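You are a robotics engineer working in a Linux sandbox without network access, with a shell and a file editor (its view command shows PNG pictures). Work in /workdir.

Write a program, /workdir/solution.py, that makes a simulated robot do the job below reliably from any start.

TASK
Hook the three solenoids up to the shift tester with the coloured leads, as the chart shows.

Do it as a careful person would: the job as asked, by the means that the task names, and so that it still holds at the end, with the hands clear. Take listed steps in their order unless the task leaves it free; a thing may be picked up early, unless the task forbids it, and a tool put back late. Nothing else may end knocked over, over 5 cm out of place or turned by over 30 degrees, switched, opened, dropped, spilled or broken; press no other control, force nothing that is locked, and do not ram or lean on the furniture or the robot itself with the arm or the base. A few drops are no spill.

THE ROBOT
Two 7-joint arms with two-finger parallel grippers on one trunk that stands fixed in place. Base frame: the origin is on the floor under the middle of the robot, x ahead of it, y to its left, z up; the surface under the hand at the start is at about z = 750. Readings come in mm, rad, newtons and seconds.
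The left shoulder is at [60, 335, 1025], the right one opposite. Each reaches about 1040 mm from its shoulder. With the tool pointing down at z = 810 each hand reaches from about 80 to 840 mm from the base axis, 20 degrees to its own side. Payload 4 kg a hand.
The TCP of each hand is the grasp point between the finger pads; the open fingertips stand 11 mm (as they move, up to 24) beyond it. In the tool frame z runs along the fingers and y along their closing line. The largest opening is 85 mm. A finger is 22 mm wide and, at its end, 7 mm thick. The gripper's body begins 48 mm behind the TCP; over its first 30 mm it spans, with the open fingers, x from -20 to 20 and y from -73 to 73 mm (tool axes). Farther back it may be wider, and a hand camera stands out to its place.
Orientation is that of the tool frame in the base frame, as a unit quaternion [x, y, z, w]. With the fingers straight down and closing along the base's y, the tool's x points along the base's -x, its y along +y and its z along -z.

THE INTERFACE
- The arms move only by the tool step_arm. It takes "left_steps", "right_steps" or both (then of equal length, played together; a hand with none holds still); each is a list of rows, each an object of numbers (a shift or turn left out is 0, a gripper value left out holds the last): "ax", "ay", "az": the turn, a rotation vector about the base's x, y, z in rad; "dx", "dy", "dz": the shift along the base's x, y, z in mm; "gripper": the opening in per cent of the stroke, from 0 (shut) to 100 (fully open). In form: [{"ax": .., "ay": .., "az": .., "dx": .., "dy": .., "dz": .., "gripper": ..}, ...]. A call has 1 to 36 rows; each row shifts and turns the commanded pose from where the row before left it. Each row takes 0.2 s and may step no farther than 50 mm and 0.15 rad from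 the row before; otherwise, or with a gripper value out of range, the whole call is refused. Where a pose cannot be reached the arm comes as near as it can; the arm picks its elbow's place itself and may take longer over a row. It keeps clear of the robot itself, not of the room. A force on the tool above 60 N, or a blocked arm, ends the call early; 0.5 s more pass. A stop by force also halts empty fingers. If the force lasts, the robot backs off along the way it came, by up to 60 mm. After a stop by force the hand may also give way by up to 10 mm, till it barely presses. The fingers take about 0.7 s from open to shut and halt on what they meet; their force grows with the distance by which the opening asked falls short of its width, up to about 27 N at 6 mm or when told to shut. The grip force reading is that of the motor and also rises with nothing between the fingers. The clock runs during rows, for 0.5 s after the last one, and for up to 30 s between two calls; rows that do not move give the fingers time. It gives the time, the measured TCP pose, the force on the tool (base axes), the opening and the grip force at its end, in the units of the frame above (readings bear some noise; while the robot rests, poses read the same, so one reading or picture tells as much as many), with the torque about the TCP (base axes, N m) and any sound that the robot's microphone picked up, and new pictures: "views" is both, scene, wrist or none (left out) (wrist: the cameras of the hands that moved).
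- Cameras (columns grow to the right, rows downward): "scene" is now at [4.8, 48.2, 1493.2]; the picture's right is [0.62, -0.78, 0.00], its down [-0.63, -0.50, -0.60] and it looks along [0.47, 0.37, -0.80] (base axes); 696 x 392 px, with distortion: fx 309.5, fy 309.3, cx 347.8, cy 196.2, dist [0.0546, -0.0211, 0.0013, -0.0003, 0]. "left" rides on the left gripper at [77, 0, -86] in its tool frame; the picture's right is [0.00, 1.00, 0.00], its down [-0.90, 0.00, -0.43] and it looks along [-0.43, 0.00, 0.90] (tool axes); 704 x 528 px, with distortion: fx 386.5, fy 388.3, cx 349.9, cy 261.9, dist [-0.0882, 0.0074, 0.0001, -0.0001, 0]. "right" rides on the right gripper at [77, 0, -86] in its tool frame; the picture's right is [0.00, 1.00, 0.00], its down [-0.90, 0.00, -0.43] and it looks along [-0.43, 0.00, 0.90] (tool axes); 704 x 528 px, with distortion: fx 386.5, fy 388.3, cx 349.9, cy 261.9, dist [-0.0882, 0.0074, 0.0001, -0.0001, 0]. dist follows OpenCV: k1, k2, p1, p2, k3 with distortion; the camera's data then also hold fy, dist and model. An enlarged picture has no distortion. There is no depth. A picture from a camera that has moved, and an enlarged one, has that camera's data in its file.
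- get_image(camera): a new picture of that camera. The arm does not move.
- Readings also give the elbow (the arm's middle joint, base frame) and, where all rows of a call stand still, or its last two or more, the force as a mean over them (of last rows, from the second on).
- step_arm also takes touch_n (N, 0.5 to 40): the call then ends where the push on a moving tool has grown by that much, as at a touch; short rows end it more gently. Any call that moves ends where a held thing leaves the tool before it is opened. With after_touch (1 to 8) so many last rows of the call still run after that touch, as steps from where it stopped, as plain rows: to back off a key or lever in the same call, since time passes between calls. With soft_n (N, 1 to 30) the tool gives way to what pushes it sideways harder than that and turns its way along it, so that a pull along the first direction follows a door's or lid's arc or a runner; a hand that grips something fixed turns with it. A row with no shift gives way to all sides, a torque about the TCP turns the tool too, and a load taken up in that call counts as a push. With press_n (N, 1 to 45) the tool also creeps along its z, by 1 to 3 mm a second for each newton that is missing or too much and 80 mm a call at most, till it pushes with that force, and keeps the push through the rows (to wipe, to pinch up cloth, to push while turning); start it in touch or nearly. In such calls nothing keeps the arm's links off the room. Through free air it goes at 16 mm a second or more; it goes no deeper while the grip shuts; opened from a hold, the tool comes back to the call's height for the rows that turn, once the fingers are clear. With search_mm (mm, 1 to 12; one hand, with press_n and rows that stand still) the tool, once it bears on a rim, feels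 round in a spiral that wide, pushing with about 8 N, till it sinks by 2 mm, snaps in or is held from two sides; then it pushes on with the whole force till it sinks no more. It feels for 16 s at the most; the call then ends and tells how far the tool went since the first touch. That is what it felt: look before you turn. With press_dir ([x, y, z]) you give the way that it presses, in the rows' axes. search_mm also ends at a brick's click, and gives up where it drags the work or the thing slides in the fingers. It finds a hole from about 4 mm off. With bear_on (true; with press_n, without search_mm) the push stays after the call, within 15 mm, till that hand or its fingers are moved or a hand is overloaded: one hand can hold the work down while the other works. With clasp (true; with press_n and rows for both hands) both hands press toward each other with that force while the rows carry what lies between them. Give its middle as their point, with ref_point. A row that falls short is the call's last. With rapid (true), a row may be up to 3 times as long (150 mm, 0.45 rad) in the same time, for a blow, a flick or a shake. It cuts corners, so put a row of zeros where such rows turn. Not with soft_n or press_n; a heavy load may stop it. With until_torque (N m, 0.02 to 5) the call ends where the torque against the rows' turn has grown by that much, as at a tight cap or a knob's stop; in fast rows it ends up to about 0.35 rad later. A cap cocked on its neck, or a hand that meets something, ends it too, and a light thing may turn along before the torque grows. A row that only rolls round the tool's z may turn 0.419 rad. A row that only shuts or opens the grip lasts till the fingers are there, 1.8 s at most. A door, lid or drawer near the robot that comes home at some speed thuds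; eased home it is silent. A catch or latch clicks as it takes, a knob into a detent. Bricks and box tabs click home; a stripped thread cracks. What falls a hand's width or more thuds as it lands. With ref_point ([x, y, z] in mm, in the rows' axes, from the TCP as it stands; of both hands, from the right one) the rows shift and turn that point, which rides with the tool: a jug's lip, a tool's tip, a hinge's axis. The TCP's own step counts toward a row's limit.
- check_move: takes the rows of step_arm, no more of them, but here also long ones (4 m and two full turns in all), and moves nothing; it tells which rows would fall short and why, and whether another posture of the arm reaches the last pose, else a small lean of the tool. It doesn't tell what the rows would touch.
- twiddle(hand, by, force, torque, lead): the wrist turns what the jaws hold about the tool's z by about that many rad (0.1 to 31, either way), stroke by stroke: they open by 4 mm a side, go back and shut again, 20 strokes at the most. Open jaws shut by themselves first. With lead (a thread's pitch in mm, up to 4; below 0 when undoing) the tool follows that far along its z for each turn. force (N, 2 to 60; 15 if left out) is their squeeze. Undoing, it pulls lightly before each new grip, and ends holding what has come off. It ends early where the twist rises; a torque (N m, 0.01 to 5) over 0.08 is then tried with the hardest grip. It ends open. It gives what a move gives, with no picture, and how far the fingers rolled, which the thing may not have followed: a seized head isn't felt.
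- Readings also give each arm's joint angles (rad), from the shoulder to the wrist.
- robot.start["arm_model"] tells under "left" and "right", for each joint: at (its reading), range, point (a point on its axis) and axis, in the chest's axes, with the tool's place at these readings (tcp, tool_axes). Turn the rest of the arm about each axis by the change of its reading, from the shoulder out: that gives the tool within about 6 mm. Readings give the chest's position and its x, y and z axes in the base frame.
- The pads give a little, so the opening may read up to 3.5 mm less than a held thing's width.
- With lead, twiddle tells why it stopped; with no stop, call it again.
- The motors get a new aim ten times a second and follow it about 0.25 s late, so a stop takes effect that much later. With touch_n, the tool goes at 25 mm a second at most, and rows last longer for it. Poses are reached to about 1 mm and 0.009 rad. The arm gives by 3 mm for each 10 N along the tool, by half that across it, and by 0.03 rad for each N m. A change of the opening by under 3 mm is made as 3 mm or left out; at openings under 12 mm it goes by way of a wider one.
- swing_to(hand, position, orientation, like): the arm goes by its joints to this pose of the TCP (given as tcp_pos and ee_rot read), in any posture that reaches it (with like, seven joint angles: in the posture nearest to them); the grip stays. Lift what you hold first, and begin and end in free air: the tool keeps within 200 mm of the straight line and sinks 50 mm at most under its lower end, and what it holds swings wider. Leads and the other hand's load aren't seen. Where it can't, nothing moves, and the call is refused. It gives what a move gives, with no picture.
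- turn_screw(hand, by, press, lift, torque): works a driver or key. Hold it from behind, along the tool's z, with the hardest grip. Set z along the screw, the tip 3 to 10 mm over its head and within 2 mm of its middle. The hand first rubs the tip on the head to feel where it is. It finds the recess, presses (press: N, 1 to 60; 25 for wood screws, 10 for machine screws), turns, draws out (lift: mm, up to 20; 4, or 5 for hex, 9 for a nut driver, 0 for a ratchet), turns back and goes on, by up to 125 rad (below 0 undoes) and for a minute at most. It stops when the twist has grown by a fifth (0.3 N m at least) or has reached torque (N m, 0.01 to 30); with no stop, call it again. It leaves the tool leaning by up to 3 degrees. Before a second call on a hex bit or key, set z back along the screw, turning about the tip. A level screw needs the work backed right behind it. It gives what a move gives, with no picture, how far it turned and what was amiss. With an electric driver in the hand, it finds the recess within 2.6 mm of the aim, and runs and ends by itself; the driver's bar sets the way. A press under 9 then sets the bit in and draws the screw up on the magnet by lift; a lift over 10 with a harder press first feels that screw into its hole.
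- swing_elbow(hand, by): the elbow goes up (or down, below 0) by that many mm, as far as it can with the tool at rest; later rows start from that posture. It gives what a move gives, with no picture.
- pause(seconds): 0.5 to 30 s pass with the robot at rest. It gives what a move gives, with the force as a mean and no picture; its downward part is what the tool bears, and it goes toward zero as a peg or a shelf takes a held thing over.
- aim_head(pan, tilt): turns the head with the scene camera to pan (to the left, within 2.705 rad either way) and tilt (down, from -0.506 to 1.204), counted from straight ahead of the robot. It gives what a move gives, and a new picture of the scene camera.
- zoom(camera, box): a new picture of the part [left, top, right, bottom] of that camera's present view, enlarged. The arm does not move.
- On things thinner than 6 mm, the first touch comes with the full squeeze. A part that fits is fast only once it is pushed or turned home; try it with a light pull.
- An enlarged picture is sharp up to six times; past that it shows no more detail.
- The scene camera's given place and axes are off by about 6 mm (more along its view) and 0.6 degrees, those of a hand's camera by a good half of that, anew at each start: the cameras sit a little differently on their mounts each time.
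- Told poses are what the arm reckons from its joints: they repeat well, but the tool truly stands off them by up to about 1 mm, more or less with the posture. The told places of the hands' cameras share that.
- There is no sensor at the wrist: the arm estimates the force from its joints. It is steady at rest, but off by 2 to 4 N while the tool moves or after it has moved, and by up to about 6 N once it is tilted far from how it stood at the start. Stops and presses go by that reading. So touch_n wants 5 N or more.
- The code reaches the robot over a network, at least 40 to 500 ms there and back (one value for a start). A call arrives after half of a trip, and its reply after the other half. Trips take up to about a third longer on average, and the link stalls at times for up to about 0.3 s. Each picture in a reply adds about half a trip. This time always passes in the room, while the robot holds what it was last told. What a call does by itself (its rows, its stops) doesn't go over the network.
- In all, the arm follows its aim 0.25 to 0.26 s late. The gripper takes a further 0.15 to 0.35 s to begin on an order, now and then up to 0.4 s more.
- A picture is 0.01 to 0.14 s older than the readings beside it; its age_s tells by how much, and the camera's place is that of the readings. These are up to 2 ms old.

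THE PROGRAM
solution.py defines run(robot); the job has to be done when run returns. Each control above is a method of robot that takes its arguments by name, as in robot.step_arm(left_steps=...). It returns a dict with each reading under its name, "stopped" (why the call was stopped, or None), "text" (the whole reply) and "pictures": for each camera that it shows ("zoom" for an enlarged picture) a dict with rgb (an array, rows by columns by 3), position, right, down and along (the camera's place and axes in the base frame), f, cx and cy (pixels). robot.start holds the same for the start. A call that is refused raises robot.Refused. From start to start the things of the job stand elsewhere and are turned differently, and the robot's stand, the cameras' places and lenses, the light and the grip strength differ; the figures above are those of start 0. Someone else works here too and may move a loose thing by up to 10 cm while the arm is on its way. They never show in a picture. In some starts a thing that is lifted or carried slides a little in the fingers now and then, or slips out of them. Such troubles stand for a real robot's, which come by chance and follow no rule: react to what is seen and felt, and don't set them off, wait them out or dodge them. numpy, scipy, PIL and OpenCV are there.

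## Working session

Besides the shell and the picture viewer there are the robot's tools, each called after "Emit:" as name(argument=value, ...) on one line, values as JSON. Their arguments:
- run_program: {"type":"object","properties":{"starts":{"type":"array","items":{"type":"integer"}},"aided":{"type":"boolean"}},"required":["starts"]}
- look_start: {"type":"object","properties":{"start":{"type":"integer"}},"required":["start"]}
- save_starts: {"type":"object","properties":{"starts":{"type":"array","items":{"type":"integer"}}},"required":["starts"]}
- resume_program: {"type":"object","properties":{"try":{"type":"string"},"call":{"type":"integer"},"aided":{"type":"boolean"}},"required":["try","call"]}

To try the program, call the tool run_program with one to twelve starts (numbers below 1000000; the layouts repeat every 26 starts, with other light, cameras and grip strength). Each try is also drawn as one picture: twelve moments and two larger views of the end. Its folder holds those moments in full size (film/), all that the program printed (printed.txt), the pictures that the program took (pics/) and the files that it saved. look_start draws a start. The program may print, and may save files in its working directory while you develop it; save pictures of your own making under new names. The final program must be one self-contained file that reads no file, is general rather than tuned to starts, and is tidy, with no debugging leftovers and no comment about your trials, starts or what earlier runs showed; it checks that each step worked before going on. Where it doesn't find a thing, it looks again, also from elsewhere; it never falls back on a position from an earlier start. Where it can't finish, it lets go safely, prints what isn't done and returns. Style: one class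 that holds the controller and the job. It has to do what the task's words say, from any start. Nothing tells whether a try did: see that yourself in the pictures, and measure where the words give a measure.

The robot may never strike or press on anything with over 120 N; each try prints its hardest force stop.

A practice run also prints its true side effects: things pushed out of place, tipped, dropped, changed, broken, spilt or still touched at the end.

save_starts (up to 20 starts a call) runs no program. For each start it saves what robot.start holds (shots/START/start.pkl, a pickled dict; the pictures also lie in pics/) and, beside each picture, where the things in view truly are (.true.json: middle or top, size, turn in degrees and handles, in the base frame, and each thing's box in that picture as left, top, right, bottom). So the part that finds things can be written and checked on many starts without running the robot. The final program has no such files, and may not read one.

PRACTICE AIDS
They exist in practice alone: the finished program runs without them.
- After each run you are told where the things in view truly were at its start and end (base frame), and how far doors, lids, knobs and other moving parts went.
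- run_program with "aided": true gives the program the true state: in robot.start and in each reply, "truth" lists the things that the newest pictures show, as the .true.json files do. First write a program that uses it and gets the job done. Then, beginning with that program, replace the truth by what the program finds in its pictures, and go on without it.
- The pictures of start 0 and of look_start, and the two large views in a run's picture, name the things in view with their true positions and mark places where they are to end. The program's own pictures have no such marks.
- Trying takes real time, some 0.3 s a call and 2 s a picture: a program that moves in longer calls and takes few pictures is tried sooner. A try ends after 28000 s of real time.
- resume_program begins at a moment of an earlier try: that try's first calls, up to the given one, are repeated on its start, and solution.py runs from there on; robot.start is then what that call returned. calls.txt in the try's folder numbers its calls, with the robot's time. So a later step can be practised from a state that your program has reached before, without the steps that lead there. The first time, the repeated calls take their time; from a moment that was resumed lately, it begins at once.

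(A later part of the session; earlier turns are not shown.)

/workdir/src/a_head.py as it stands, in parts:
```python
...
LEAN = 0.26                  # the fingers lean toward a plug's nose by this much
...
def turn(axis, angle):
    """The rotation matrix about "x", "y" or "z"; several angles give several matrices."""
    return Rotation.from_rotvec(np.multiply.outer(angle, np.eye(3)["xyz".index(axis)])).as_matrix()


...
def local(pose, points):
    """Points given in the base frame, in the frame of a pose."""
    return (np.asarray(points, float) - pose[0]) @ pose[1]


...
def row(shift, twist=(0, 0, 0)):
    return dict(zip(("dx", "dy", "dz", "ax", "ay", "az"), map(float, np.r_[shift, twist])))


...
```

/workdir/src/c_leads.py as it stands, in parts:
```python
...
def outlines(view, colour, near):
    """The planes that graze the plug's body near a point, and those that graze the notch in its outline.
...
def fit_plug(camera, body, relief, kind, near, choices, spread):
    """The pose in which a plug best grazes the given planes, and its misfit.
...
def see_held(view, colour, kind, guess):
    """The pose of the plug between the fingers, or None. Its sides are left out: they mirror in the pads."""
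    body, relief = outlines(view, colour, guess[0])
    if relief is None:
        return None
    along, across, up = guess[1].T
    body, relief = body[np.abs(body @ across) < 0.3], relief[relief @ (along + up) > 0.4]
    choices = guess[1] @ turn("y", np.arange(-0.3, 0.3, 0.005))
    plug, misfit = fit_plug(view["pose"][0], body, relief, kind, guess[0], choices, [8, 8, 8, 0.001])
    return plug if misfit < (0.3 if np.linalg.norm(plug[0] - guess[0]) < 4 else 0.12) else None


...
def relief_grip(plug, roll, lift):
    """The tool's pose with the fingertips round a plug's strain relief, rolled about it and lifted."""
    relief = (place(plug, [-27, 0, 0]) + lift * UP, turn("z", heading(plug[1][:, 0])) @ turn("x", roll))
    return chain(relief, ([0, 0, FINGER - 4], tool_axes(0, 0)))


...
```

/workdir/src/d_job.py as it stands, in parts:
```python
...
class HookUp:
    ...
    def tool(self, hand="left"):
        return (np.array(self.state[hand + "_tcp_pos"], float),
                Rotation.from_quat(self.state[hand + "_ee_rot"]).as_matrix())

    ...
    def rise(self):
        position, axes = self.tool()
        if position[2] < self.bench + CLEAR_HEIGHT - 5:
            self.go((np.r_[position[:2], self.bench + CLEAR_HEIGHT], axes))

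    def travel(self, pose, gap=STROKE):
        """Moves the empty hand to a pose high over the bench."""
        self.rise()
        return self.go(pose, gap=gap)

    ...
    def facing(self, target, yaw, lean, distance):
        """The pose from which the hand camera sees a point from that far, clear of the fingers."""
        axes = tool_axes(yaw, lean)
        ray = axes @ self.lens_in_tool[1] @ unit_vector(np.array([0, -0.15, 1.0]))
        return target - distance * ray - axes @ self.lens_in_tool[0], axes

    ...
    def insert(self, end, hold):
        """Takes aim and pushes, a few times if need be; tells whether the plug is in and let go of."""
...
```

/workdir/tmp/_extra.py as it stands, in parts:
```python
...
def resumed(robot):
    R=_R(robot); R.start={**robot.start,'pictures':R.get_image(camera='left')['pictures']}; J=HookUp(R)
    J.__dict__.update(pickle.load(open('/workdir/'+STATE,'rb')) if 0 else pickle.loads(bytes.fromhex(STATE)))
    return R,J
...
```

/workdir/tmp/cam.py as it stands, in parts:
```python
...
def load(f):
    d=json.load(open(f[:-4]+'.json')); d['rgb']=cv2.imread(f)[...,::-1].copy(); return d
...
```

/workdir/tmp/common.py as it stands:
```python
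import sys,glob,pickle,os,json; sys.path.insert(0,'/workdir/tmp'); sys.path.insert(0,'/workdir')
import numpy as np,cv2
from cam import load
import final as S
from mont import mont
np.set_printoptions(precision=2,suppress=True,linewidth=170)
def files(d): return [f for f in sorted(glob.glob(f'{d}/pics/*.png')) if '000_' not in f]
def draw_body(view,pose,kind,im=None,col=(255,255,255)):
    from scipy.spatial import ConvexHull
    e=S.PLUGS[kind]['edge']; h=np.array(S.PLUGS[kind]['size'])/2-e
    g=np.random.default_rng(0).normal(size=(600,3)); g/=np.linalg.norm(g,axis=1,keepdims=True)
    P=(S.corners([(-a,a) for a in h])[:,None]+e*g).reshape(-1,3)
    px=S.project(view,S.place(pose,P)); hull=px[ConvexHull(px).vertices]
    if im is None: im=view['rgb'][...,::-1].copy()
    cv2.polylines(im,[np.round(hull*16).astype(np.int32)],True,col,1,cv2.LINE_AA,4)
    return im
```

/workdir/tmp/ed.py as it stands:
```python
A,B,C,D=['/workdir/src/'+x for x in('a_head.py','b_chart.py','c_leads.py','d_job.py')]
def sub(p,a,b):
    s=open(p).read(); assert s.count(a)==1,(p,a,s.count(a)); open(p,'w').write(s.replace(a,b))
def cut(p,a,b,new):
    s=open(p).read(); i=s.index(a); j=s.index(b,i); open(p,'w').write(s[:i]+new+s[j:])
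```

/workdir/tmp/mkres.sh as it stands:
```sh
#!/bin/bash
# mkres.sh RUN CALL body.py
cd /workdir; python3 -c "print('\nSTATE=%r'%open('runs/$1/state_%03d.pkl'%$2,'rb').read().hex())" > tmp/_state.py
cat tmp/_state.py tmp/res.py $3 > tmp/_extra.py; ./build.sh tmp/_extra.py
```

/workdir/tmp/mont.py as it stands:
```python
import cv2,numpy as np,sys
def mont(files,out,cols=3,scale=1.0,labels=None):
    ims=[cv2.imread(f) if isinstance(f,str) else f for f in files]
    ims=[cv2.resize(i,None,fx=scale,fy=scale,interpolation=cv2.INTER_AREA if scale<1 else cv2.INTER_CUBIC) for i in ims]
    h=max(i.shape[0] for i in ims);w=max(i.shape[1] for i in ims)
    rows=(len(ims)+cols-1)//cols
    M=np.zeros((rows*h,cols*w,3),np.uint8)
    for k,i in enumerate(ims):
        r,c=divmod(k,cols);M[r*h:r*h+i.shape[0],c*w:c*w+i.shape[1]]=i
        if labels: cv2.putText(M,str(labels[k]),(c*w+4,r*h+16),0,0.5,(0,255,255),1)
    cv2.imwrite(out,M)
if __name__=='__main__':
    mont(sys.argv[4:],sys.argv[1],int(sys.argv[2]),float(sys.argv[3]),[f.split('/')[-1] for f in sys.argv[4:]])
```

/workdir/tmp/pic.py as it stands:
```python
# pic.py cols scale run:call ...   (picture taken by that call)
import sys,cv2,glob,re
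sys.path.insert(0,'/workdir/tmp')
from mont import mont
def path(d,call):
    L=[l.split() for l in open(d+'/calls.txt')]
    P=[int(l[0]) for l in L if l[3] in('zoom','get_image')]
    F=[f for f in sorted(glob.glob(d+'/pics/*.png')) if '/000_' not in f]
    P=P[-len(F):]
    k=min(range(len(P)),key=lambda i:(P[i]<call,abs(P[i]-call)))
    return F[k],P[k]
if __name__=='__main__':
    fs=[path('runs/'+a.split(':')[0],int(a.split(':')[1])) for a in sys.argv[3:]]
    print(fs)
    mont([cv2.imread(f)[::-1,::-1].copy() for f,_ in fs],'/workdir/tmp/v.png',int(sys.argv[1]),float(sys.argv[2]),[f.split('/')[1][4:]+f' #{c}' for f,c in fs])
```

```bash
cd /workdir; grep -v 'get_image' runs/026_start63/log.txt | grep -v 'T red\|T yellow' | cut -c1-190
```

```text
=== step at call 1 seated [] cpu 1
> survey  
  #2 160s p[585.4, 556.5, 890.4] F[-0.6, -0.4, -0.3] w29.9/0.1 
  #3 163s p[440.6, 329.9, 1089.0] F[-0.8, -0.3, -0.2] w85.2/0.1 
  #5 166s p[359.7, 500.5, 1079.9] F[-0.6, 1.1, 0.1] w85.2/0.0 
  #7 170s p[490.8, 159.3, 1060.3] F[-0.6, 1.4, 0.3] w85.2/0.1 
< survey view view view {('yellow', 'round'):<[465.0, 589.9, 757.2] ypr[1.56, 0.0, 0.0]>, ('yellow', 'flat'):<[463.8, 166.2, 757.2] ypr[-1.602, 0.0, 0.0]>, ('blue', 'flat'):<[548.8, 220.9, 7
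> try_end (blue, flat) <[548.8, 220.9, 759.7] ypr[-1.522, 0.0, 1.571]>
  > look_closely (blue, flat) 
    #9 175s p[548.5, 251.9, 900.3] F[-1.0, 0.7, 0.5] w85.2/0.1 
    #10 zoom 
      T blue round-pin plug [626.0, 630.0, 757.0] 56.0 90 
      T blue flat connector [549.0, 223.0, 760.0] -102.0 90
  < look_closely view <[549.4, 221.1, 760.2] ypr[-1.542, 0.0, 1.473]> crowd 0
  > roll_over (blue, flat) <[549.4, 221.1, 760.2] ypr[-1.542, 0.0, 1.473]>
    #11 177s p[567.6, 247.9, 890.9] F[-0.2, 0.4, 1.3] w14.8/0.1 
    #12 178s p[568.0, 249.3, 840.5] F[0.0, 0.0, 1.2] w14.8/0.0 
    #13 182s p[562.2, 248.2, 788.4] F[-0.5, 0.8, 2.7] w14.8/0.1 
    #14 183s p[557.2, 248.0, 778.7] F[-0.1, 1.0, 1.0] w14.8/0.1 
    #15 185s p[557.3, 248.0, 778.8] F[0.1, 1.5, 1.0] w8.3/20.6 
    #16 188s p[532.7, 246.8, 781.3] F[-0.7, -0.5, -0.2] w8.3/20.5 
    #17 190s p[532.8, 247.0, 781.2] F[-0.6, -0.6, 0.1] w15.1/0.0 
    #18 191s p[524.4, 246.3, 792.6] F[0.4, -0.2, 0.2] w15.1/0.0  left hand out of reach, approached as far as the arm can: row 1 (row 1: joint 4 at its end (1 is at the shoulder); short by 9
  < roll_over True 
< try_end True <[549.4, 221.1, 760.2] ypr[-1.542, 0.0, 1.473]> crowd 0
=== step at call 18 seated [] cpu 4
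> survey  
  #19 193s p[526.0, 246.3, 813.7] F[-0.2, -0.3, -0.9] w15.1/0.1  left hand out of reach, approached as far as the arm can: row 1 (row 1: joint 4, 6 at its end (1 is at the shoulder); short b
  #20 197s p[441.3, 330.4, 1089.5] F[-1.2, 0.3, -0.9] w85.2/0.0 
  #22 200s p[360.1, 498.9, 1079.5] F[-0.4, 0.1, 0.4] w85.2/0.1 
  #24 204s p[489.7, 159.5, 1060.2] F[-0.3, -0.5, -0.2] w85.2/0.0 
< survey view view view {('yellow', 'round'):<[464.9, 589.7, 757.2] ypr[1.56, 0.0, 0.0]>, ('yellow', 'flat'):<[464.0, 166.6, 757.2] ypr[-1.582, 0.0, 0.0]>, ('blue', 'flat'):<[551.9, 219.8, 7
> try_end (blue, flat) <[551.9, 219.8, 757.2] ypr[-1.522, 0.0, 0.0]>
  > look_closely (blue, flat) 
    #26 209s p[551.3, 250.8, 897.8] F[-0.4, 0.6, 0.6] w85.2/0.1 
    #27 zoom 
      T blue round-pin plug [617.0, 633.0, 757.0] 153.0 90 
      T blue flat connector [552.0, 221.0, 757.0] 3.0 90
  < look_closely view <[552.3, 219.9, 758.0] ypr[-1.442, 0.0, 0.098]> crowd 0
  > plug_in (blue, flat) <[549.2, 229.1, 777.4] ypr[1.674, 0.259, 3.04]> <[552.3, 219.9, 758.0] ypr[-1.442, 0.0, 0.098]>
    > take <[549.2, 229.1, 777.4] ypr[1.674, 0.259, 3.04]> 20.00 
      #28 211s p[546.7, 229.1, 892.1] F[-0.6, 0.5, 0.9] w29.6/0.0 
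      #29 212s p[546.8, 228.0, 842.0] F[-1.7, -0.1, 0.5] w29.6/0.0 
      #30 215s p[548.5, 229.6, 788.6] F[-1.5, 0.2, 1.1] w29.6/0.0 
      #31 217s p[548.6, 229.0, 777.4] F[-1.4, 0.1, 0.8] w29.6/0.0 
      #32 219s p[548.7, 229.1, 777.9] F[-1.2, -0.3, 1.9] w20.7/20.9 
    < take True 
    #33 222s p[548.7, 228.6, 839.2] F[-0.4, 0.7, 0.0] w20.7/20.9 
    #34 226s p[560.1, 259.8, 838.9] F[-2.4, 0.2, -0.5] w20.7/21.3 
    #35 227s p[583.9, 259.9, 839.6] F[-1.5, 0.1, 0.1] w20.7/20.7 
    #36 229s p[585.1, 259.7, 818.0] F[-0.7, 0.0, 0.4] w20.7/21.3 
    > take_aim (blue, flat) <[-4.0, 0.0, 21.8] ypr[-3.142, -0.26, -3.142]> 
      #37 zoom 
      T blue round-pin plug [607.0, 601.0, 757.0] 160.0 90 
      T blue flat connector [594.0, 259.0, 798.0] 89.0 90
        fit <[-0.1, -0.5, 1.4] ypr[-0.0, -0.005, -0.0]> 0.153
      < see_held <[594.6, 259.3, 799.3] ypr[0.002, -0.006, 0.002]> 
      #38 zoom 
      T blue round-pin plug [607.0, 601.0, 757.0] 160.0 90 
      T blue flat connector [594.0, 259.0, 798.0] 89.0 90
      socket 0.9 [ 0.   -0.08  0.11]
    < take_aim (<[660.0, 259.9, 798.0] ypr[0.002, 0.0, 0.0]>, <[-4.3, -0.5, 20.5] ypr[-3.142, -0.255, -3.142]>) 
    > push_home <[660.0, 259.9, 798.0] ypr[0.002, 0.0, 0.0]> flat <[-4.3, -0.5, 20.5] ypr[-3.142, -0.255, -3.142]> (0, 0) 
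      #39 231s p[620.7, 260.3, 816.9] F[-0.2, -0.4, -0.1] w20.7/20.9 
      #40 232s p[624.3, 259.9, 816.7] F[-1.9, -0.1, -0.4] w20.7/20.5 
      #41 233s p[627.5, 260.4, 816.9] F[-1.9, -0.7, 0.0] w20.7/20.8 
      #42 234s p[627.7, 260.4, 816.9] F[-5.1, -0.4, 1.0] w20.7/20.6 
      #43 235s p[627.7, 260.4, 816.9] F[-6.9, -0.7, 1.5] w20.7/20.6 
      #44 236s p[627.9, 260.3, 817.0] F[-11.2, -0.4, 2.0] w20.7/20.7 
      #45 236s p[628.0, 260.2, 816.9] F[-13.5, -0.7, 2.7] w20.7/20.9 
      #46 237s p[628.5, 260.4, 817.5] F[-3.1, -1.0, -0.6] w20.4/20.5 
    < push_home False 
    #47 239s p[584.3, 260.9, 816.3] F[-0.8, 0.6, -1.3] w20.4/20.3 
    > take_aim (blue, flat) <[-4.3, -0.5, 20.5] ypr[-3.142, -0.255, -3.142]> 
      #48 zoom 
      T blue round-pin plug [607.0, 601.0, 757.0] 160.0 90 
      T blue flat connector [593.0, 261.0, 796.0] 89.0 92
        fit <[1.3, 0.0, -1.4] ypr[-0.0, -0.04, -0.0]> 0.083
      < see_held <[594.9, 260.6, 796.2] ypr[0.001, -0.038, 0.006]> 
      #49 zoom 
      T blue round-pin plug [607.0, 601.0, 757.0] 160.0 90 
      T blue flat connector [593.0, 261.0, 796.0] 89.0 92
      socket 0.91 [-0.    0.08 -0.15]
    < take_aim (<[660.0, 260.1, 797.7] ypr[0.002, 0.0, 0.0]>, <[-5.2, -0.5, 22.1] ypr[-3.142, -0.215, -3.142]>) 
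    > push_home <[660.0, 260.1, 797.7] ypr[0.002, 0.0, 0.0]> flat <[-5.2, -0.5, 22.1] ypr[-3.142, -0.215, -3.142]> (0, 0) 
      #50 242s p[620.3, 259.7, 818.4] F[-1.0, -0.7, 0.9] w20.4/20.6 
      #51 243s p[624.1, 260.6, 818.1] F[-1.5, 0.0, -0.6] w20.4/20.9 
      #52 244s p[626.8, 260.2, 818.2] F[-1.1, -0.1, -0.6] w20.4/20.5 
      #53 244s p[628.2, 261.1, 818.5] F[-0.8, -0.4, -0.2] w20.4/20.9 
      #54 245s p[629.3, 260.6, 818.6] F[-2.6, 0.0, 0.8] w20.4/20.5 
      #55 246s p[629.5, 260.6, 818.7] F[-3.9, 0.1, 0.9] w20.4/21.1 
      #56 247s p[629.7, 260.5, 818.8] F[-8.9, 0.3, 1.9] w20.4/20.6 
      #57 248s p[629.8, 260.5, 818.9] F[-10.8, 0.0, 2.3] w20.4/20.6 
      #58 248s p[629.6, 260.5, 819.0] F[-14.5, 0.8, 3.2] w20.4/21.0 
      #59 249s p[629.4, 260.5, 818.7] F[-2.3, -0.7, -1.6] w20.4/20.8 
    < push_home False 
    #60 251s p[584.5, 261.3, 818.5] F[-0.4, -0.5, -0.1] w20.4/20.6 
    > take_aim (blue, flat) <[-5.2, -0.5, 22.1] ypr[-3.142, -0.215, -3.142]> 
      #61 zoom 
      T blue round-pin plug [607.0, 600.0, 757.0] 159.0 90 
      T blue flat connector [592.0, 261.0, 798.0] 90.0 90
        fit <[-0.3, 0.1, 0.3] ypr[-0.0, 0.005, -0.0]> 0.079
      < see_held <[594.0, 260.8, 798.3] ypr[0.003, 0.006, -0.008]> 
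      #62 zoom 
      T blue round-pin plug [607.0, 600.0, 757.0] 159.0 90 
      T blue flat connector [592.0, 261.0, 798.0] 90.0 90
      socket 0.92 [-0.    0.05  0.15]
    < take_aim (<[660.0, 260.0, 798.0] ypr[0.002, 0.0, 0.0]>, <[-5.0, -0.4, 21.7] ypr[-3.142, -0.22, -3.142]>) 
    > push_home <[660.0, 260.0, 798.0] ypr[0.002, 0.0, 0.0]> flat <[-5.0, -0.4, 21.7] ypr[-3.142, -0.22, -3.142]> (0, 1.30) 
      #63 253s p[620.4, 259.3, 819.0] F[-1.5, 0.0, 0.0] w20.4/20.8 
      #64 254s p[624.7, 260.7, 820.2] F[-0.7, -0.3, 0.4] w20.4/20.6 
      #65 255s p[626.7, 260.8, 819.1] F[-0.7, 0.2, 0.5] w20.4/21.0 
      #66 256s p[628.1, 260.3, 818.8] F[-0.4, 0.5, 0.2] w20.4/20.6 
      #67 257s p[629.3, 260.1, 818.7] F[-2.2, 0.9, -0.7] w20.4/20.8 
      #68 258s p[629.6, 260.3, 818.8] F[-5.6, 1.2, -0.9] w20.4/21.0 
      #69 258s p[629.6, 260.2, 818.8] F[-7.9, 2.4, 1.1] w20.4/20.8 
      #70 260s p[629.7, 260.3, 818.9] F[-11.0, 1.5, 1.8] w20.4/21.2 
      #71 260s p[629.8, 260.3, 819.0] F[-13.8, 2.3, 2.7] w20.4/20.8 
      #72 261s p[629.6, 260.4, 818.8] F[-3.2, 0.4, -2.3] w20.4/20.6 
    < push_home False 
    #73 263s p[584.7, 260.9, 819.4] F[-0.1, 0.1, -0.7] w20.4/20.9 
    > take_aim (blue, flat) <[-5.0, -0.4, 21.7] ypr[-3.142, -0.22, -3.142]> 
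      #74 zoom 
      T blue round-pin plug [607.0, 600.0, 757.0] 159.0 90 
      T blue flat connector [593.0, 261.0, 799.0] 90.0 90
        fit <[0.1, 0.3, -0.2] ypr[0.0, 0.0, 0.0]> 0.073
      < see_held <[594.4, 261.0, 799.1] ypr[0.003, -0.002, 0.006]> 
      #75 zoom 
      T blue round-pin plug [607.0, 600.0, 757.0] 159.0 90 
      T blue flat connector [593.0, 261.0, 799.0] 90.0 90
      socket 0.92 [-0.    0.18 -0.14]
    < take_aim (<[660.0, 260.2, 797.7] ypr[0.002, 0.0, 0.0]>, <[-5.0, -0.1, 22.0] ypr[-3.142, -0.22, -3.142]>) 
    > push_home <[660.0, 260.2, 797.7] ypr[0.002, 0.0, 0.0]> flat <[-5.0, -0.1, 22.0] ypr[-3.142, -0.22, -3.142]> (0, -1.30) 
      #76 265s p[620.2, 259.8, 816.1] F[-1.5, 1.3, -1.0] w20.4/21.1 
      #77 266s p[624.1, 260.2, 816.5] F[-1.7, -0.1, -1.5] w20.4/20.8 
      #78 267s p[626.8, 260.8, 816.5] F[-2.4, 0.5, -0.9] w20.4/20.6 
      #79 268s p[628.8, 260.0, 818.4] F[-3.1, 0.1, 0.4] w20.4/20.7 
      #80 269s p[629.3, 260.2, 818.3] F[-4.1, 0.1, 1.8] w20.4/21.4 
      #81 270s p[629.4, 260.3, 818.5] F[-7.5, 0.3, 2.9] w20.4/20.8 
      #82 270s p[629.5, 260.2, 818.6] F[-10.0, 1.0, 4.0] w20.4/20.8 
      #83 271s p[629.6, 260.3, 818.6] F[-11.6, 0.7, 4.4] w20.4/20.9 
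      #84 272s p[629.7, 260.3, 818.8] F[-13.7, 1.3, 3.2] w20.4/20.9 
      #85 273s p[629.5, 260.3, 818.6] F[-6.4, 0.6, 0.9] w20.4/21.1 
      #86 274s p[629.4, 260.3, 818.4] F[-1.9, 0.5, -0.6] w20.4/20.6 
    < push_home False 
    #87 275s p[584.1, 261.0, 818.3] F[-1.2, 0.3, -1.8] w20.4/20.7 
    > take_aim (blue, flat) <[-5.0, -0.1, 22.0] ypr[-3.142, -0.22, -3.142]> 
      #88 zoom 
      T blue round-pin plug [607.0, 600.0, 757.0] 159.0 90 
      T blue flat connector [592.0, 261.0, 798.0] 90.0 90
        fit <[0.4, -0.5, 0.3] ypr[0.0, -0.005, -0.0]> 0.069
      < see_held <[594.1, 260.5, 798.2] ypr[0.004, -0.001, 0.002]> 
      #89 zoom 
      T blue round-pin plug [607.0, 600.0, 757.0] 159.0 90 
      T blue flat connector [592.0, 261.0, 798.0] 90.0 90
      socket 0.91 [ 0.   -0.03  0.14]
    < take_aim (<[660.0, 260.0, 798.0] ypr[0.002, 0.0, 0.0]>, <[-5.4, -0.6, 21.8] ypr[-3.142, -0.215, -3.142]>) 
    > push_home <[660.0, 260.0, 798.0] ypr[0.002, 0.0, 0.0]> flat <[-5.4, -0.6, 21.8] ypr[-3.142, -0.215, -3.142]> (1.30, 0) 
      #90 278s p[620.4, 261.3, 818.1] F[-1.2, 0.0, -0.8] w20.4/20.2 
      #91 278s p[624.1, 261.2, 818.1] F[-1.3, -0.3, -0.4] w20.4/20.2 
      #92 280s p[626.2, 262.4, 818.5] F[-1.9, -0.5, -0.7] w20.4/21.1 
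      #93 280s p[628.0, 262.2, 818.2] F[-1.8, -0.6, -0.4] w20.4/20.8 
      #94 281s p[628.7, 261.9, 818.7] F[-2.3, -0.5, -0.6] w20.1/20.7 
      #95 282s p[628.9, 261.9, 818.8] F[-6.9, -0.6, 1.3] w20.1/20.8 
      #96 283s p[628.9, 262.0, 818.9] F[-8.6, -0.9, 1.3] w20.1/21.0 
      #97 284s p[628.9, 261.9, 818.9] F[-11.5, -0.3, 2.0] w20.1/20.6 
      #98 284s p[629.0, 261.9, 819.0] F[-14.6, 0.5, 3.0] w20.1/21.0 
      #99 285s p[628.9, 262.0, 818.9] F[-3.7, -1.6, -2.3] w20.1/20.6 
    < push_home False 
    #100 287s p[584.9, 261.3, 818.1] F[-1.0, 0.0, 0.8] w20.1/20.9 
    > take_aim (blue, flat) <[-5.4, -0.6, 21.8] ypr[-3.142, -0.215, -3.142]> 
      #101 zoom 
      T blue round-pin plug [607.0, 600.0, 757.0] 159.0 90 
      T blue flat connector [593.0, 261.0, 798.0] 90.0 90
        fit <[-0.4, -0.0, 0.3] ypr[0.0, 0.0, 0.0]> 0.073
      < see_held <[594.4, 260.7, 798.3] ypr[0.004, 0.001, -0.002]> 
      #102 zoom 
      T blue round-pin plug [607.0, 600.0, 757.0] 159.0 90 
      T blue flat connector [592.0, 261.0, 797.0] 90.0 90
      socket 0.91 [-0.    0.04  0.33]
    < take_aim (<[660.0, 260.0, 798.2] ypr[0.002, 0.0, 0.0]>, <[-5.1, -0.6, 21.4] ypr[-3.142, -0.215, -3.142]>) 
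    > push_home <[660.0, 260.0, 798.2] ypr[0.002, 0.0, 0.0]> flat <[-5.1, -0.6, 21.4] ypr[-3.142, -0.215, -3.142]> (-1.30, 0) 
      #103 289s p[619.8, 259.0, 818.1] F[-1.0, -0.3, 0.1] w20.1/21.1 
      #104 290s p[624.4, 258.7, 817.9] F[-0.7, 0.2, -1.1] w20.1/20.6 
      #105 291s p[627.5, 259.7, 818.5] F[-0.4, 0.8, -0.4] w20.1/21.0 
      #106 292s p[628.9, 259.6, 818.6] F[-1.1, 0.9, 0.8] w20.1/20.7 
      #107 293s p[629.4, 259.7, 818.7] F[-3.2, 0.8, 1.0] w20.1/20.5 
      #108 294s p[629.9, 260.0, 818.9] F[-5.4, 0.6, 1.5] w20.1/20.8 
      #109 295s p[629.9, 260.1, 818.8] F[-8.7, 1.5, 2.0] w20.1/20.7 
      #110 295s p[630.0, 260.1, 819.0] F[-12.1, 2.2, 3.0] w20.1/20.5 
      #111 296s p[629.5, 260.0, 818.8] F[-0.6, 1.2, -1.4] w20.1/20.8 
    < push_home False 
    #112 298s p[585.1, 260.4, 818.2] F[0.5, -0.2, 0.0] w20.1/20.4 
    #113 299s p[584.4, 260.0, 817.6] F[-0.7, -0.2, 0.4] w20.1/20.5 
    #114 301s p[583.7, 259.9, 840.0] F[0.7, -1.8, -0.7] w20.1/20.6 
    #115 303s p[560.0, 259.7, 839.4] F[0.5, -1.2, 0.1] w20.1/20.6 
    #116 306s p[548.8, 228.3, 839.9] F[-0.9, -0.4, -1.3] w20.4/20.2 
    > lay_down <[549.2, 229.1, 777.4] ypr[1.674, 0.259, 3.04]> 20.00 
      #117 310s p[549.1, 229.0, 779.0] F[-0.9, -0.3, 1.7] w20.1/19.9 stopped in row 8 (left hand): the force on the tool changed by as much as was asked; the commanded pose now li
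      #118 311s p[549.1, 229.0, 779.0] F[-0.9, -0.2, 1.7] w45.2/0.1 
    < lay_down None 
  < plug_in False 
< try_end True <[552.3, 219.9, 758.0] ypr[-1.442, 0.0, 0.098]> crowd 0
=== step at call 118 seated [] cpu 9
> survey  
  #119 313s p[548.7, 229.0, 889.6] F[-1.7, -0.6, 0.4] w45.2/0.0 
  #120 316s p[440.9, 329.9, 1089.6] F[-0.7, 0.2, -0.5] w85.2/0.0 
  #122 319s p[361.3, 500.3, 1080.2] F[-1.2, -0.5, 0.3] w85.2/0.1 
  #124 323s p[489.3, 159.5, 1059.2] F[-0.3, 0.3, -0.1] w85.2/0.0 
< survey view view view {('yellow', 'round'):<[464.8, 589.9, 757.2] ypr[1.56, 0.0, 0.0]>, ('blue', 'flat'):<[552.3, 218.3, 757.2] ypr[-1.382, 0.0, 0.0]>, ('yellow', 'flat'):<[463.8, 166.4, 7
> try_end (blue, flat) <[552.3, 218.3, 757.2] ypr[-1.382, 0.0, 0.0]>
  > look_closely (blue, flat) 
    #126 328s p[546.8, 248.3, 897.8] F[-2.1, 0.9, -0.2] w85.2/0.0 
    #127 zoom 
      T blue round-pin plug [615.0, 631.0, 757.0] 157.0 90 
      T blue flat connector [552.0, 220.0, 757.0] 11.0 90
  < look_closely view <[553.2, 218.8, 757.2] ypr[-1.382, 0.0, -0.0]> crowd 0
  > plug_in (blue, flat) <[551.4, 228.1, 782.2] ypr[1.76, 0.26, -3.142]> <[553.2, 218.8, 757.2] ypr[-1.382, 0.0, -0.0]>
    > take <[551.4, 228.1, 782.2] ypr[1.76, 0.26, -3.142]> 20.00 
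      #128 330s p[551.1, 228.1, 897.5] F[-0.7, 0.6, -1.2] w29.9/0.1 
      #129 331s p[552.1, 228.3, 847.1] F[-0.3, -0.1, 0.3] w29.9/0.0 
      #130 334s p[551.3, 227.9, 793.2] F[-1.5, -1.3, 1.0] w29.9/0.0 
      #131 336s p[551.1, 227.9, 782.3] F[-0.2, 0.0, 1.0] w29.9/0.0 
      #132 338s p[551.1, 227.9, 782.4] F[-0.2, 0.0, 0.9] w20.1/20.6 
    < take True 
    #133 341s p[551.2, 227.8, 840.0] F[-1.0, -0.6, -0.3] w20.1/20.6 
    #134 344s p[558.7, 260.2, 839.3] F[-0.7, 0.7, 1.2] w20.1/21.0 
    #135 346s p[584.7, 259.7, 839.7] F[-0.1, 1.1, 0.5] w20.1/20.6 
    #136 347s p[584.4, 259.9, 823.4] F[0.5, -0.3, -0.3] w20.1/21.1 
    > take_aim (blue, flat) <[-2.7, -0.0, 26.8] ypr[3.142, -0.26, 3.142]> 
      #137 zoom 
      T blue round-pin plug [607.0, 604.0, 757.0] 158.0 90 
      T blue flat connector [592.0, 260.0, 799.0] 90.0 90
        fit <[0.7, -0.4, 0.4] ypr[0.0, -0.005, -0.0]> 0.029
      < see_held <[594.7, 259.5, 798.6] ypr[0.004, -0.008, -0.003]> 
      #138 zoom 
      T blue round-pin plug [607.0, 604.0, 757.0] 158.0 90 
      T blue flat connector [592.0, 260.0, 799.0] 90.0 90
      socket 0.91 [ 0.   -0.24 -0.11]
    < take_aim (<[660.0, 259.7, 797.8] ypr[0.002, 0.0, 0.0]>, <[-3.5, -0.4, 26.6] ypr[3.142, -0.255, 3.142]>) 
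    > push_home <[660.0, 259.7, 797.8] ypr[0.002, 0.0, 0.0]> flat <[-3.5, -0.4, 26.6] ypr[3.142, -0.255, 3.142]> (0, 0) 
      #139 350s p[620.4, 260.2, 823.1] F[-0.7, -1.1, -2.0] w20.1/20.5 
      #140 351s p[624.2, 259.5, 821.9] F[-0.9, -1.3, -0.8] w20.1/21.0 
      #141 352s p[626.0, 260.7, 822.9] F[-0.9, -1.0, -0.6] w20.1/20.7 
      #142 352s p[627.4, 260.3, 822.7] F[-0.7, -0.1, -0.8] w20.1/20.9 
      #143 353s p[628.8, 260.3, 822.9] F[-1.5, 0.0, -0.2] w20.1/21.0 
      #144 354s p[630.1, 260.3, 823.2] F[-3.9, 0.7, 0.0] w20.1/20.8 
      #145 355s p[631.0, 260.2, 823.0] F[-6.3, 0.2, 0.1] w20.1/21.2 
      #146 356s p[631.4, 260.2, 823.0] F[-7.1, -0.2, -0.1] w20.1/20.8 
      #147 356s p[631.6, 260.3, 823.2] F[-9.0, -0.2, 0.7] w20.1/21.2 
      #148 357s p[632.7, 260.6, 823.5] F[-9.8, 0.7, 1.1] w20.1/20.8 
      #149 358s p[633.1, 260.6, 823.5] F[-11.3, 0.9, 1.4] w20.1/20.7 
      #150 359s p[633.4, 260.4, 823.5] F[-13.0, 0.2, 1.6] w20.1/20.2 
      #151 360s p[634.1, 260.3, 823.4] F[-15.5, 0.7, 2.2] w20.1/20.4 
      #152 360s p[634.6, 260.4, 823.6] F[-17.7, 0.1, 1.4] w20.1/20.6 
      #153 361s p[638.3, 260.4, 823.5] F[-12.5, 0.3, 0.0] w20.1/20.7  heard: snap
      #154 362s p[638.0, 260.5, 823.2] F[-2.5, -1.8, -3.5] w20.1/20.9 
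    < push_home True 
    #155 364s p[638.2, 261.9, 824.0] F[-0.6, 0.4, -0.1] w27.2/0.1 
    #156 365s p[632.1, 261.4, 854.5] F[-0.5, -1.0, -1.6] w27.2/0.2 
  < plug_in True 
< try_end True <[553.2, 218.8, 757.2] ypr[-1.382, 0.0, -0.0]> crowd 0
> check_seated  
  #157 366s p[632.5, 261.7, 889.7] F[-0.2, -0.7, -0.9] w27.2/0.0 
  #158 368s p[635.0, 215.2, 931.7] F[-0.5, -0.1, 1.2] w85.2/0.0 
  #159 zoom 
      T blue round-pin plug [607.0, 604.0, 757.0] 158.0 90 
      T blue flat connector [645.0, 260.0, 798.0] 89.0 90
    fit <[0.2, 0.4, 0.0] ypr[-0.01, 0.0, 0.0]> 0.043
  < is_home True 
< check_seated None 
```

```bash
cd /workdir; grep -l check_move runs/*/calls.txt | head; grep -rh "check_move" tmp/*.py | head -5; cat tmp/held.py tmp/t11.py; grep -h "< look_closely view" runs/025_*/log.txt | grep -o 'ypr\[.*\]' | awk -F', ' '{print $3}' | sort | uniq -c; grep -h -B1 "< take True" runs/025_*/log.txt | grep -o 'w[0-9.]*/' | sort | uniq -c | tr '\n' ' '
```

```text
from common import *
from pic import path
import re
def cases(d):
    st=pickle.load(open(sorted(glob.glob(d+'/state_*.pkl'))[0],'rb'))
    L=open(d+'/log.txt').read().split('\n'); out=[]
    for i,l in enumerate(L):
        m=re.match(r'\s*> take_aim \((\w+), (\w+)\)',l)
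        if m:
            c,k=m[1],m[2]; call=int(re.match(r'\s*#(\d+)',L[i+1])[1])
            T=[x for x in L[i+2:i+9] if x.strip().startswith(f'T {c} {k}')]
            u=st['units'][k]; sock=(S.sockets_of(u)[st['wiring'][c,k]],u[1])
            tx=float(re.search(r'\[([-\d.]+)',T[0])[1]) if T else None
            so=S.STANDOFF if '016' <= d.split('/')[1][:3] else None
            if so is None:
                if tx is None: continue
                so=min((28,30,32,34,36,38,40,44),key=lambda s:abs(sock[0][0]-s-S.PLUGS[k]['size'][0]/2-S.PLUGS[k]['nose']-tx))
            guess=(S.place(sock,[-so-S.PLUGS[k]['size'][0]/2-S.PLUGS[k]['nose'],0,0]),sock[1])
            f,_=path(d,call)
            out.append((f'{d[5:]}#{call}',S.mounted(S.make_view(load(f),S.white_balance(load(path(d,4)[0])['rgb'])),st['mount']),c,k,guess))
    return out
if __name__=='__main__':
    C=sum([cases(d) for d in sys.argv[1:]],[])
    pickle.dump(C,open('tmp/held.pkl','wb')); print(len(C))
from common import *
C=pickle.load(open('tmp/held.pkl','rb'))
_fp=S.fit_plug; last={}
def fp(camera,body,relief,kind,near,choices,spread):
    r=_fp(camera,body,relief,kind,near,choices,spread); last.update(r=r,body=body,relief=relief,camera=camera); return r
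S.fit_plug=fp
_gp=S.grazing_planes; M=[]
def gp(camera,grid,mask,margin): M.append((grid,mask)); return _gp(camera,grid,mask,margin)
S.grazing_planes=gp
R=[]
for n,v,c,k,g in C:
    M.clear(); last.clear(); S.see_held(v,c,k,g)
    if not last: print(n,'none'); continue
    im=S.sample(v['rgb'],S.project(v,M[0][0]))[...,::-1].copy(); im=cv2.resize(im,None,fx=1,fy=1)
    im=(255*(im/255.)**.6).astype(np.uint8)
    for (grid,m),col in zip(M,[(255,255,255),(0,255,0)]):
        cs,_=cv2.findContours(m.astype(np.uint8),cv2.RETR_LIST,cv2.CHAIN_APPROX_NONE); cv2.drawContours(im,cs,-1,col,1)
    p=last['r'][0]; h=len(im)//2; w=int(h*.5); 
    R.append((last['r'][1],n,c,k,S.local(g,p[0]),cv2.resize(im[::-1,::-1][int(h*.3):int(h*1.7),h-w:h+w],(280,392))))
R.sort(key=lambda r:-r[0])
print(np.array([r[0] for r in R]))
sel=R[:15] if len(sys.argv)<2 else [r for r in R if any(a in r[1] for a in sys.argv[1:])]
mont([r[-1] for r in sel],'tmp/v.png',5,1.0,[f'{r[1][2:]} {r[0]:.2f}' for r in sel])
      1 -0.098]
     34 -0.0]
      1 -0.393]
      1 0.098]
     38 0.0]
     26 1.473]
     25 1.571]
      7 w14.7/       4 w14.8/       2 w14.9/       1 w15.1/      18 w15.2/       9 w19.9/       2 w2.3/       1 w2.6/       1 w2.7/      17 w20.0/       6 w20.1/       1 w20.5/       4 w3.1/       4 w3.2/       1 w3.3/       6 w3.5/       2 w3.6/ 
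```

```bash
cd /workdir; cat tmp/common.py; cd tmp; sed -i "s#open('tmp/held.pkl'#open('/workdir/tmp/held.pkl'#" held.py; cd ..; python3 tmp/held.py runs/025_start* runs/017_start3* ; cat > tmp/t12.py <<'E'
from common import *
C=pickle.load(open('tmp/held.pkl','rb'))
import time
R=[]
for n,v,c,k,g in C:
    body,relief=S.outlines(v,c,g[0])
    if relief is None: print(n,'none'); continue
    along,across,up=g[1].T
    body,relief=body[np.abs(body@across)<0.3],relief[relief@(along+up)>0.4]
    ch0=g[1]@S.turn('y',np.arange(-0.3,0.3,0.005))
    p0,m0=S.fit_plug(v['pose'][0],body,relief,k,g[0],ch0,[8,8,8,0.001])
    t=time.time()
    ch=(ch0[:,None]@S.turn('x',np.linspace(-.24,.24,17))).reshape(-1,3,3)
    p1,m1=S.fit_plug(v['pose'][0],body,relief,k,g[0],ch,[8,8,8,0.001])
    e=lambda p:S.Rotation.from_matrix(g[1].T@p[1]).as_euler('ZYX')[1:]
    R.append((k,m0,n,c,np.round(e(p1),3),round(m1,3),np.round(S.local(g,p1[0])-S.local(g,p0[0]),2),np.round(e(p1)[0]-e(p0)[0],3),round(time.time()-t,2)))
for kind in('flat','round'):
    Q=sorted([r for r in R if r[0]==kind],key=lambda r:-r[1])
    print(kind,len(Q),np.unique([r[4][1] for r in Q],return_counts=True))
    for r in Q[:16]: print(round(r[1],3),*r[2:])
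E
python3 tmp/t12.py
```

```text
import sys,glob,pickle,os,json; sys.path.insert(0,'/workdir/tmp'); sys.path.insert(0,'/workdir')
import numpy as np,cv2
from cam import load
import final as S
from mont import mont
np.set_printoptions(precision=2,suppress=True,linewidth=170)
def files(d): return [f for f in sorted(glob.glob(f'{d}/pics/*.png')) if '000_' not in f]
def draw_body(view,pose,kind,im=None,col=(255,255,255)):
    from scipy.spatial import ConvexHull
    e=S.PLUGS[kind]['edge']; h=np.array(S.PLUGS[kind]['size'])/2-e
    g=np.random.default_rng(0).normal(size=(600,3)); g/=np.linalg.norm(g,axis=1,keepdims=True)
    P=(S.corners([(-a,a) for a in h])[:,None]+e*g).reshape(-1,3)
    px=S.project(view,S.place(pose,P)); hull=px[ConvexHull(px).vertices]
    if im is None: im=view['rgb'][...,::-1].copy()
    cv2.polylines(im,[np.round(hull*16).astype(np.int32)],True,col,1,cv2.LINE_AA,4)
    return im
113
flat 62 (array([-0.09, -0.03,  0.  ,  0.03]), array([ 6,  2, 53,  1]))
0.154 025_start52#57 blue [ 0.   -0.09] 0.04 [ 1.66  0.03 -1.58] 0.005 0.09
0.143 025_start52#69 blue [-0.03 -0.09] 0.033 [ 1.73  0.03 -1.59] 0.0 0.09
0.137 025_start52#81 blue [-0.02 -0.09] 0.036 [ 1.51  0.03 -1.47] -0.0 0.08
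0.129 025_start52#93 blue [ 0.   -0.09] 0.033 [ 1.53  0.04 -1.5 ] -0.005 0.09
0.128 025_start52#116 blue [-0.01 -0.09] 0.042 [ 1.26  0.04 -1.26] 0.0 0.09
0.126 025_start52#104 blue [ 0.   -0.09] 0.041 [ 1.54  0.04 -1.51] -0.005 0.09
0.063 025_start60#226 yellow [-0.03  0.03] 0.065 [ 0.21 -0.   -0.18] 0.0 0.09
0.058 025_start69#91 blue [ 0.01 -0.03] 0.044 [ 0.27  0.01 -0.23] 0.0 0.09
0.043 025_start53#172 yellow [0.01 0.  ] 0.043 [0. 0. 0.] 0.0 0.06
0.042 017_start36#289 blue [0.23 0.  ] 0.042 [0. 0. 0.] 0.0 0.06
0.042 017_start36#117 red [-0.04 -0.03] 0.038 [ 0.19  0.   -0.17] 0.0 0.06
0.042 017_start39#41 blue [0.01 0.  ] 0.042 [0. 0. 0.] 0.0 0.06
0.041 025_start69#244 yellow [ 0. -0.] 0.041 [0. 0. 0.] 0.0 0.05
0.04 017_start33#208 yellow [ 0.01 -0.  ] 0.04 [0. 0. 0.] 0.0 0.05
0.039 017_start39#190 yellow [-0.06  0.  ] 0.039 [0. 0. 0.] 0.0 0.06
0.039 025_start62#65 blue [ 0.21 -0.  ] 0.039 [0. 0. 0.] 0.0 0.08
round 51 (array([-0.03, -0.  ,  0.03]), array([ 4, 45,  2]))
0.044 025_start74#141 red [0.06 0.03] 0.041 [ 0.14 -0.   -0.13] 0.0 0.06
0.042 025_start67#175 red [-0.03 -0.03] 0.029 [ 0.02  0.   -0.02] 0.0 0.06
0.04 025_start62#232 red [-0.01  0.03] 0.038 [ 0.1  -0.   -0.09] 0.0 0.07
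0.04 025_start57#264 yellow [0.01 0.  ] 0.04 [0. 0. 0.] 0.0 0.05
0.039 025_start67#250 yellow [-0.04 -0.03] 0.034 [ 0.01  0.   -0.01] 0.0 0.09
0.037 017_start35#185 red [ 0.05 -0.03] 0.035 [ 0.05 -0.   -0.04] 0.0 0.08
0.036 025_start60#189 red [ 0.01 -0.  ] 0.036 [0. 0. 0.] 0.0 0.09
0.036 025_start74#155 red [-0.01 -0.  ] 0.036 [0. 0. 0.] 0.0 0.07
0.036 025_start62#192 yellow [ 0.01 -0.  ] 0.036 [0. 0. 0.] 0.0 0.06
0.036 025_start53#305 red [0. 0.] 0.036 [0. 0. 0.] 0.0 0.06
0.035 025_start56#106 blue [-0.04  0.  ] 0.035 [0. 0. 0.] 0.0 0.06
0.035 025_start56#200 red [ 0.01 -0.  ] 0.035 [0. 0. 0.] 0.0 0.06
0.035 025_start57#111 blue [ 0.03 -0.  ] 0.035 [0. 0. 0.] 0.0 0.09
0.035 025_start52#267 yellow [ 0.01 -0.  ] 0.035 [0. 0. 0.] 0.0 0.09
0.035 025_start69#131 red [-0.01 -0.  ] 0.035 [0. 0. 0.] 0.0 0.08
0.035 025_start56#276 yellow [-0.04 -0.  ] 0.035 [0. 0. 0.] 0.0 0.08
```

```bash
cd /workdir; python3 - <<'E'
import sys; sys.path.insert(0,'tmp')
from ed import *
sub(C,'''    choices = guess[1] @ turn("y", np.arange(-0.3, 0.3, 0.005))
    plug, misfit = fit_plug(view["pose"][0], body, relief, kind, guess[0], choices, [8, 8, 8, 0.001])
''','''    pitches, rolls = turn("y", np.linspace(-0.3, 0.3, 121)), turn("x", np.linspace(-0.24, 0.24, 17))
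    choices = (guess[1] @ pitches[:, None] @ rolls).reshape(-1, 3, 3)
    plug, misfit = fit_plug(view["pose"][0], body, relief, kind, guess[0], choices, [8, 8, 8, 0.001])
''')
E
cat > tmp/x3.py <<'E'
def run(robot):
    R,J=resumed(robot)
    J.rise()
    plug=(np.array([457.,322,760]),turn('z',-1.96)@turn('x',1.57))
    J.travel(J.facing(plug[0],-1.96,LEAN,240))
    for pos in ([457,322],[550,220],[430,500],[600,60],[480,80],[400,250]):
      for h in (-1.9,-1.3):
        s=f'{pos} {h}: '
        for side in (1,-1):
          for yaw in (h,h/2,0):
            p=(np.r_[pos,760.],turn('z',h)); q=(p[0],turn('z',yaw))
            way=[J.tool(),relief_grip(p,-.45*side,0),relief_grip(q,0,25),relief_grip(q,.95*side,10)]
            rows=[row(b[0]-a[0],Rotation.from_matrix(b[1]@a[1].T).as_rotvec()) for a,b in zip(way,way[1:])]
            o=robot.check_move(left_steps=rows)
            if pos[0]==457 and h==-1.9 and side==1: print({k:v for k,v in o.items()})
            s+=' | '+' '.join(__import__('re').findall(r'row \d|joint [\d, ]+',o['text']))[:30]
        print(s)
E
tmp/mkres.sh 025_start52 286 tmp/x3.py
```

```text
(no output)
```

Emit:
resume_program(try="runs/025_start52", call=286, aided=true)

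```text
start 52: the program ran to its end; ended at 483 s after 75 calls; force stops 0; side effects: none; picture: runs/027_start52/film.png
truly, at the start (base frame, mm): red test lead middle [593.0, 517.0, 753.0]; red round-pin plug middle [538.0, 719.0, 757.0], turned 12.0 degrees; red flat connector middle [649.0, 316.0, 757.0], turned -168.0 degrees; yellow test lead middle [598.0, 385.0, 754.0]; yellow round-pin plug middle [629.0, 593.0, 757.0], turned -10.0 degrees; yellow flat connector middle [574.0, 176.0, 757.0], turned 173.0 degrees; blue test lead middle [552.0, 383.0, 753.0]; blue round-pin plug middle [594.0, 586.0, 758.0], turned -18.0 degrees; blue flat connector middle [534.0, 174.0, 757.0], turned 176.0 degrees; scored rotor middle [570.0, -30.0, 787.0], turned -90.0 degrees; flange nut middle [550.0, -160.0, 801.0], turned -90.0 degrees; pump cover middle [550.0, -210.0, 799.0], turned -90.0 degrees; new rotor middle [550.0, -210.0, 796.0], turned -90.0 degrees
truly, at the end (base frame, mm): red test lead middle [529.0, 520.0, 761.0]; red round-pin plug middle [537.0, 727.0, 757.0], turned 88.0 degrees; red flat connector middle [457.0, 324.0, 760.0], turned -131.0 degrees; yellow test lead middle [561.0, 412.0, 775.0]; yellow round-pin plug middle [646.0, 545.0, 798.0], turned -90.0 degrees; yellow flat connector middle [645.0, 271.0, 798.0], turned -91.0 degrees; blue test lead middle [539.0, 439.0, 774.0]; blue round-pin plug middle [645.0, 500.0, 798.0], turned -90.0 degrees; blue flat connector middle [645.0, 360.0, 798.0], turned -90.0 degrees; pump cover middle [550.0, -210.0, 799.0], turned -90.0 degrees; scrap tray middle [570.0, -410.0, 766.0], turned -90.0 degrees; new rotor middle [550.0, -210.0, 796.0], turned -90.0 degrees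; scored rotor middle [570.0, -30.0, 787.0], turned -90.0 degrees; flange nut middle [550.0, -160.0, 801.0], turned -90.0 degrees; hook-up chart middle [889.0, 419.0, 908.0], turned -91.0 degrees
.0, 48.0], 'yaw': -90.0, 'tilt': 90, 'foot_top_z': [790.0, 806.0]}, {'name': 'yellow flat connector', 'centre': [645.0, 271.0, 798.0], 'size': [20.0, 15.0, 47.0], 'yaw': -91.0, 'tilt': 90, 'foot_top_z': [790.0, 806.0]}, {'name': 'blue test lead', 'centre': [539.0, 439.0, 774.0], 'corners': [[484.0, 481.0, 756.0], [489.0, 415.0, 754.0], [624.0, 360.0, 798.0], [624.0, 500.0, 798.0]], 'top_z': 798.0}, {'name': 'blue round-pin plug', 'centre': [645.0, 500.0, 798.0], 'size': [15.0, 15.0, 48.0], 'yaw': -90.0, 'tilt': 90, 'foot_top_z': [790.0, 806.0]}, {'name': 'blue flat connector', 'centre': [645.0, 360.0, 798.0], 'size': [20.0, 15.0, 47.0], 'yaw': -90.0, 'tilt': 90, 'foot_top_z': [790.0, 806.0]}, {'name': 'pump cover', 'centre': [550.0, -210.0, 799.0], 'size': [126.0, 80.0, 25.0], 'yaw': -90.0, 'tilt': 0, 'foot_top_z': [786.0, 811.0]}, {'name': 'scrap tray', 'centre': [570.0, -410.0, 766.0], 'size': [120.0, 130.0, 32.0], 'yaw': -90.0, 'tilt': 0, 'foot_top_z': [750.0, 782.0]}, {'name': 'new rotor', 'centre': [550.0, -210.0, 796.0], 'size': [39.0, 43.0, 66.0], 'yaw': -90.0, 'tilt': 0, 'foot_top_z': [763.0, 829.0]}, {'name': 'scored rotor', 'centre': [570.0, -30.0, 787.0], 'size': [39.0, 43.0, 66.0], 'yaw': -90.0, 'tilt': 0, 'foot_top_z': [754.0, 820.0]}, {'name': 'flange nut', 'centre': [550.0, -160.0, 801.0], 'size': [17.0, 17.0, 11.0], 'yaw': -90.0, 'tilt': 0, 'foot_top_z': [795.0, 806.0]}, {'name': 'hook-up chart', 'centre': [889.0, 419.0, 908.0], 'size': [420.0, 193.0, 315.0], 'yaw': -91.0, 'tilt': 0, 'foot_top_z': [750.0, 1065.0]}], 'pictures': {}}
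[457, 322] -1.9:  | row 3 row 3 joint 4  | row 3 row 3 joint 4, 6  |  |  |  | 
[457, 322] -1.3:  | row 3 row 3 joint 4  |  |  |  |  | 
[550, 220] -1.9:  |  |  |  | row 3 row 3 joint 6  |  | 
[550, 220] -1.3:  |  |  |  | row 3 row 3 joint 6  |  | 
[430, 500] -1.9:  |  | row 3 row 3 joint 4  |  |  |  | 
[430, 500] -1.3:  | row 3 row 3 joint 4  | row 3 row 3 joint 4  |  |  |  | 
[600, 60] -1.9:  | row 1 row 1 joint 4, 6  | row 1 row 1 joint 4, 6  | row 1 row 1 joint 4, 6  | row 3 row 3 joint 4, 6  | row 3 row 3 joint 6  | 
[600, 60] -1.3:  |  |  | row 3 row 3 joint 6  | row 3 row 3 joint 4, 6  |  | 
[480, 80] -1.9:  |  |  |  | row 3 row 3 joint 6  |  | 
[480, 80] -1.3:  |  |  |  |  |  | 
[400, 250] -1.9:  | row 3 row 3 joint 4  |  |  | row 1 row 1 joint 4  | row 1 row 1 joint 4  | row 1 row 1 joint 4 
[400, 250] -1.3:  | row 3 row 3 joint 4  |  |  | row 1 row 1 joint 4  | row 1 row 1 joint 4  | row 1 row 1 joint 4
```

```bash
cd /workdir; python3 - <<'E'
import re
for l in open('runs/027_start52/printed.txt').read().split('\n')[:3]:
    print(re.sub(r"'truth'.*",'',l)[:1100]); print()
E
```

```text
{'stopped': None, 'text': 'left hand would fall short: row 3 (row 3: joint 4 at its end (1 is at the shoulder); short by 10.0 mm and 0.314 rad; no clear posture reaches the last pose from here; it does with the tool turned by [-0.157, -0.14, -0.157] rad about the base axes)', 'left hand would fall short': 'row 3 (row 3: joint 4 at its end (1 is at the shoulder); short by 10.0 mm and 0.314 rad; no clear posture reaches the last pose from here; it does with the tool turned by [-0.157, -0.14, -0.157] rad about the base axes)', 

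{'stopped': None, 'text': 'left hand would fall short: row 3 (row 3: joint 4, 6 at its end (1 is at the shoulder); short by 7.0 mm and 0.209 rad; no clear posture reaches the last pose from here; it does with the tool turned by [-0.157, 0.209, 0.0] rad about the base axes)', 'left hand would fall short': 'row 3 (row 3: joint 4, 6 at its end (1 is at the shoulder); short by 7.0 mm and 0.209 rad; no clear posture reaches the last pose from here; it does with the tool turned by [-0.157, 0.209, 0.0] rad about the base axes)', 

{'stopped': None, 'text': 'every row is in reach', 'every row is in reach': '', 
```

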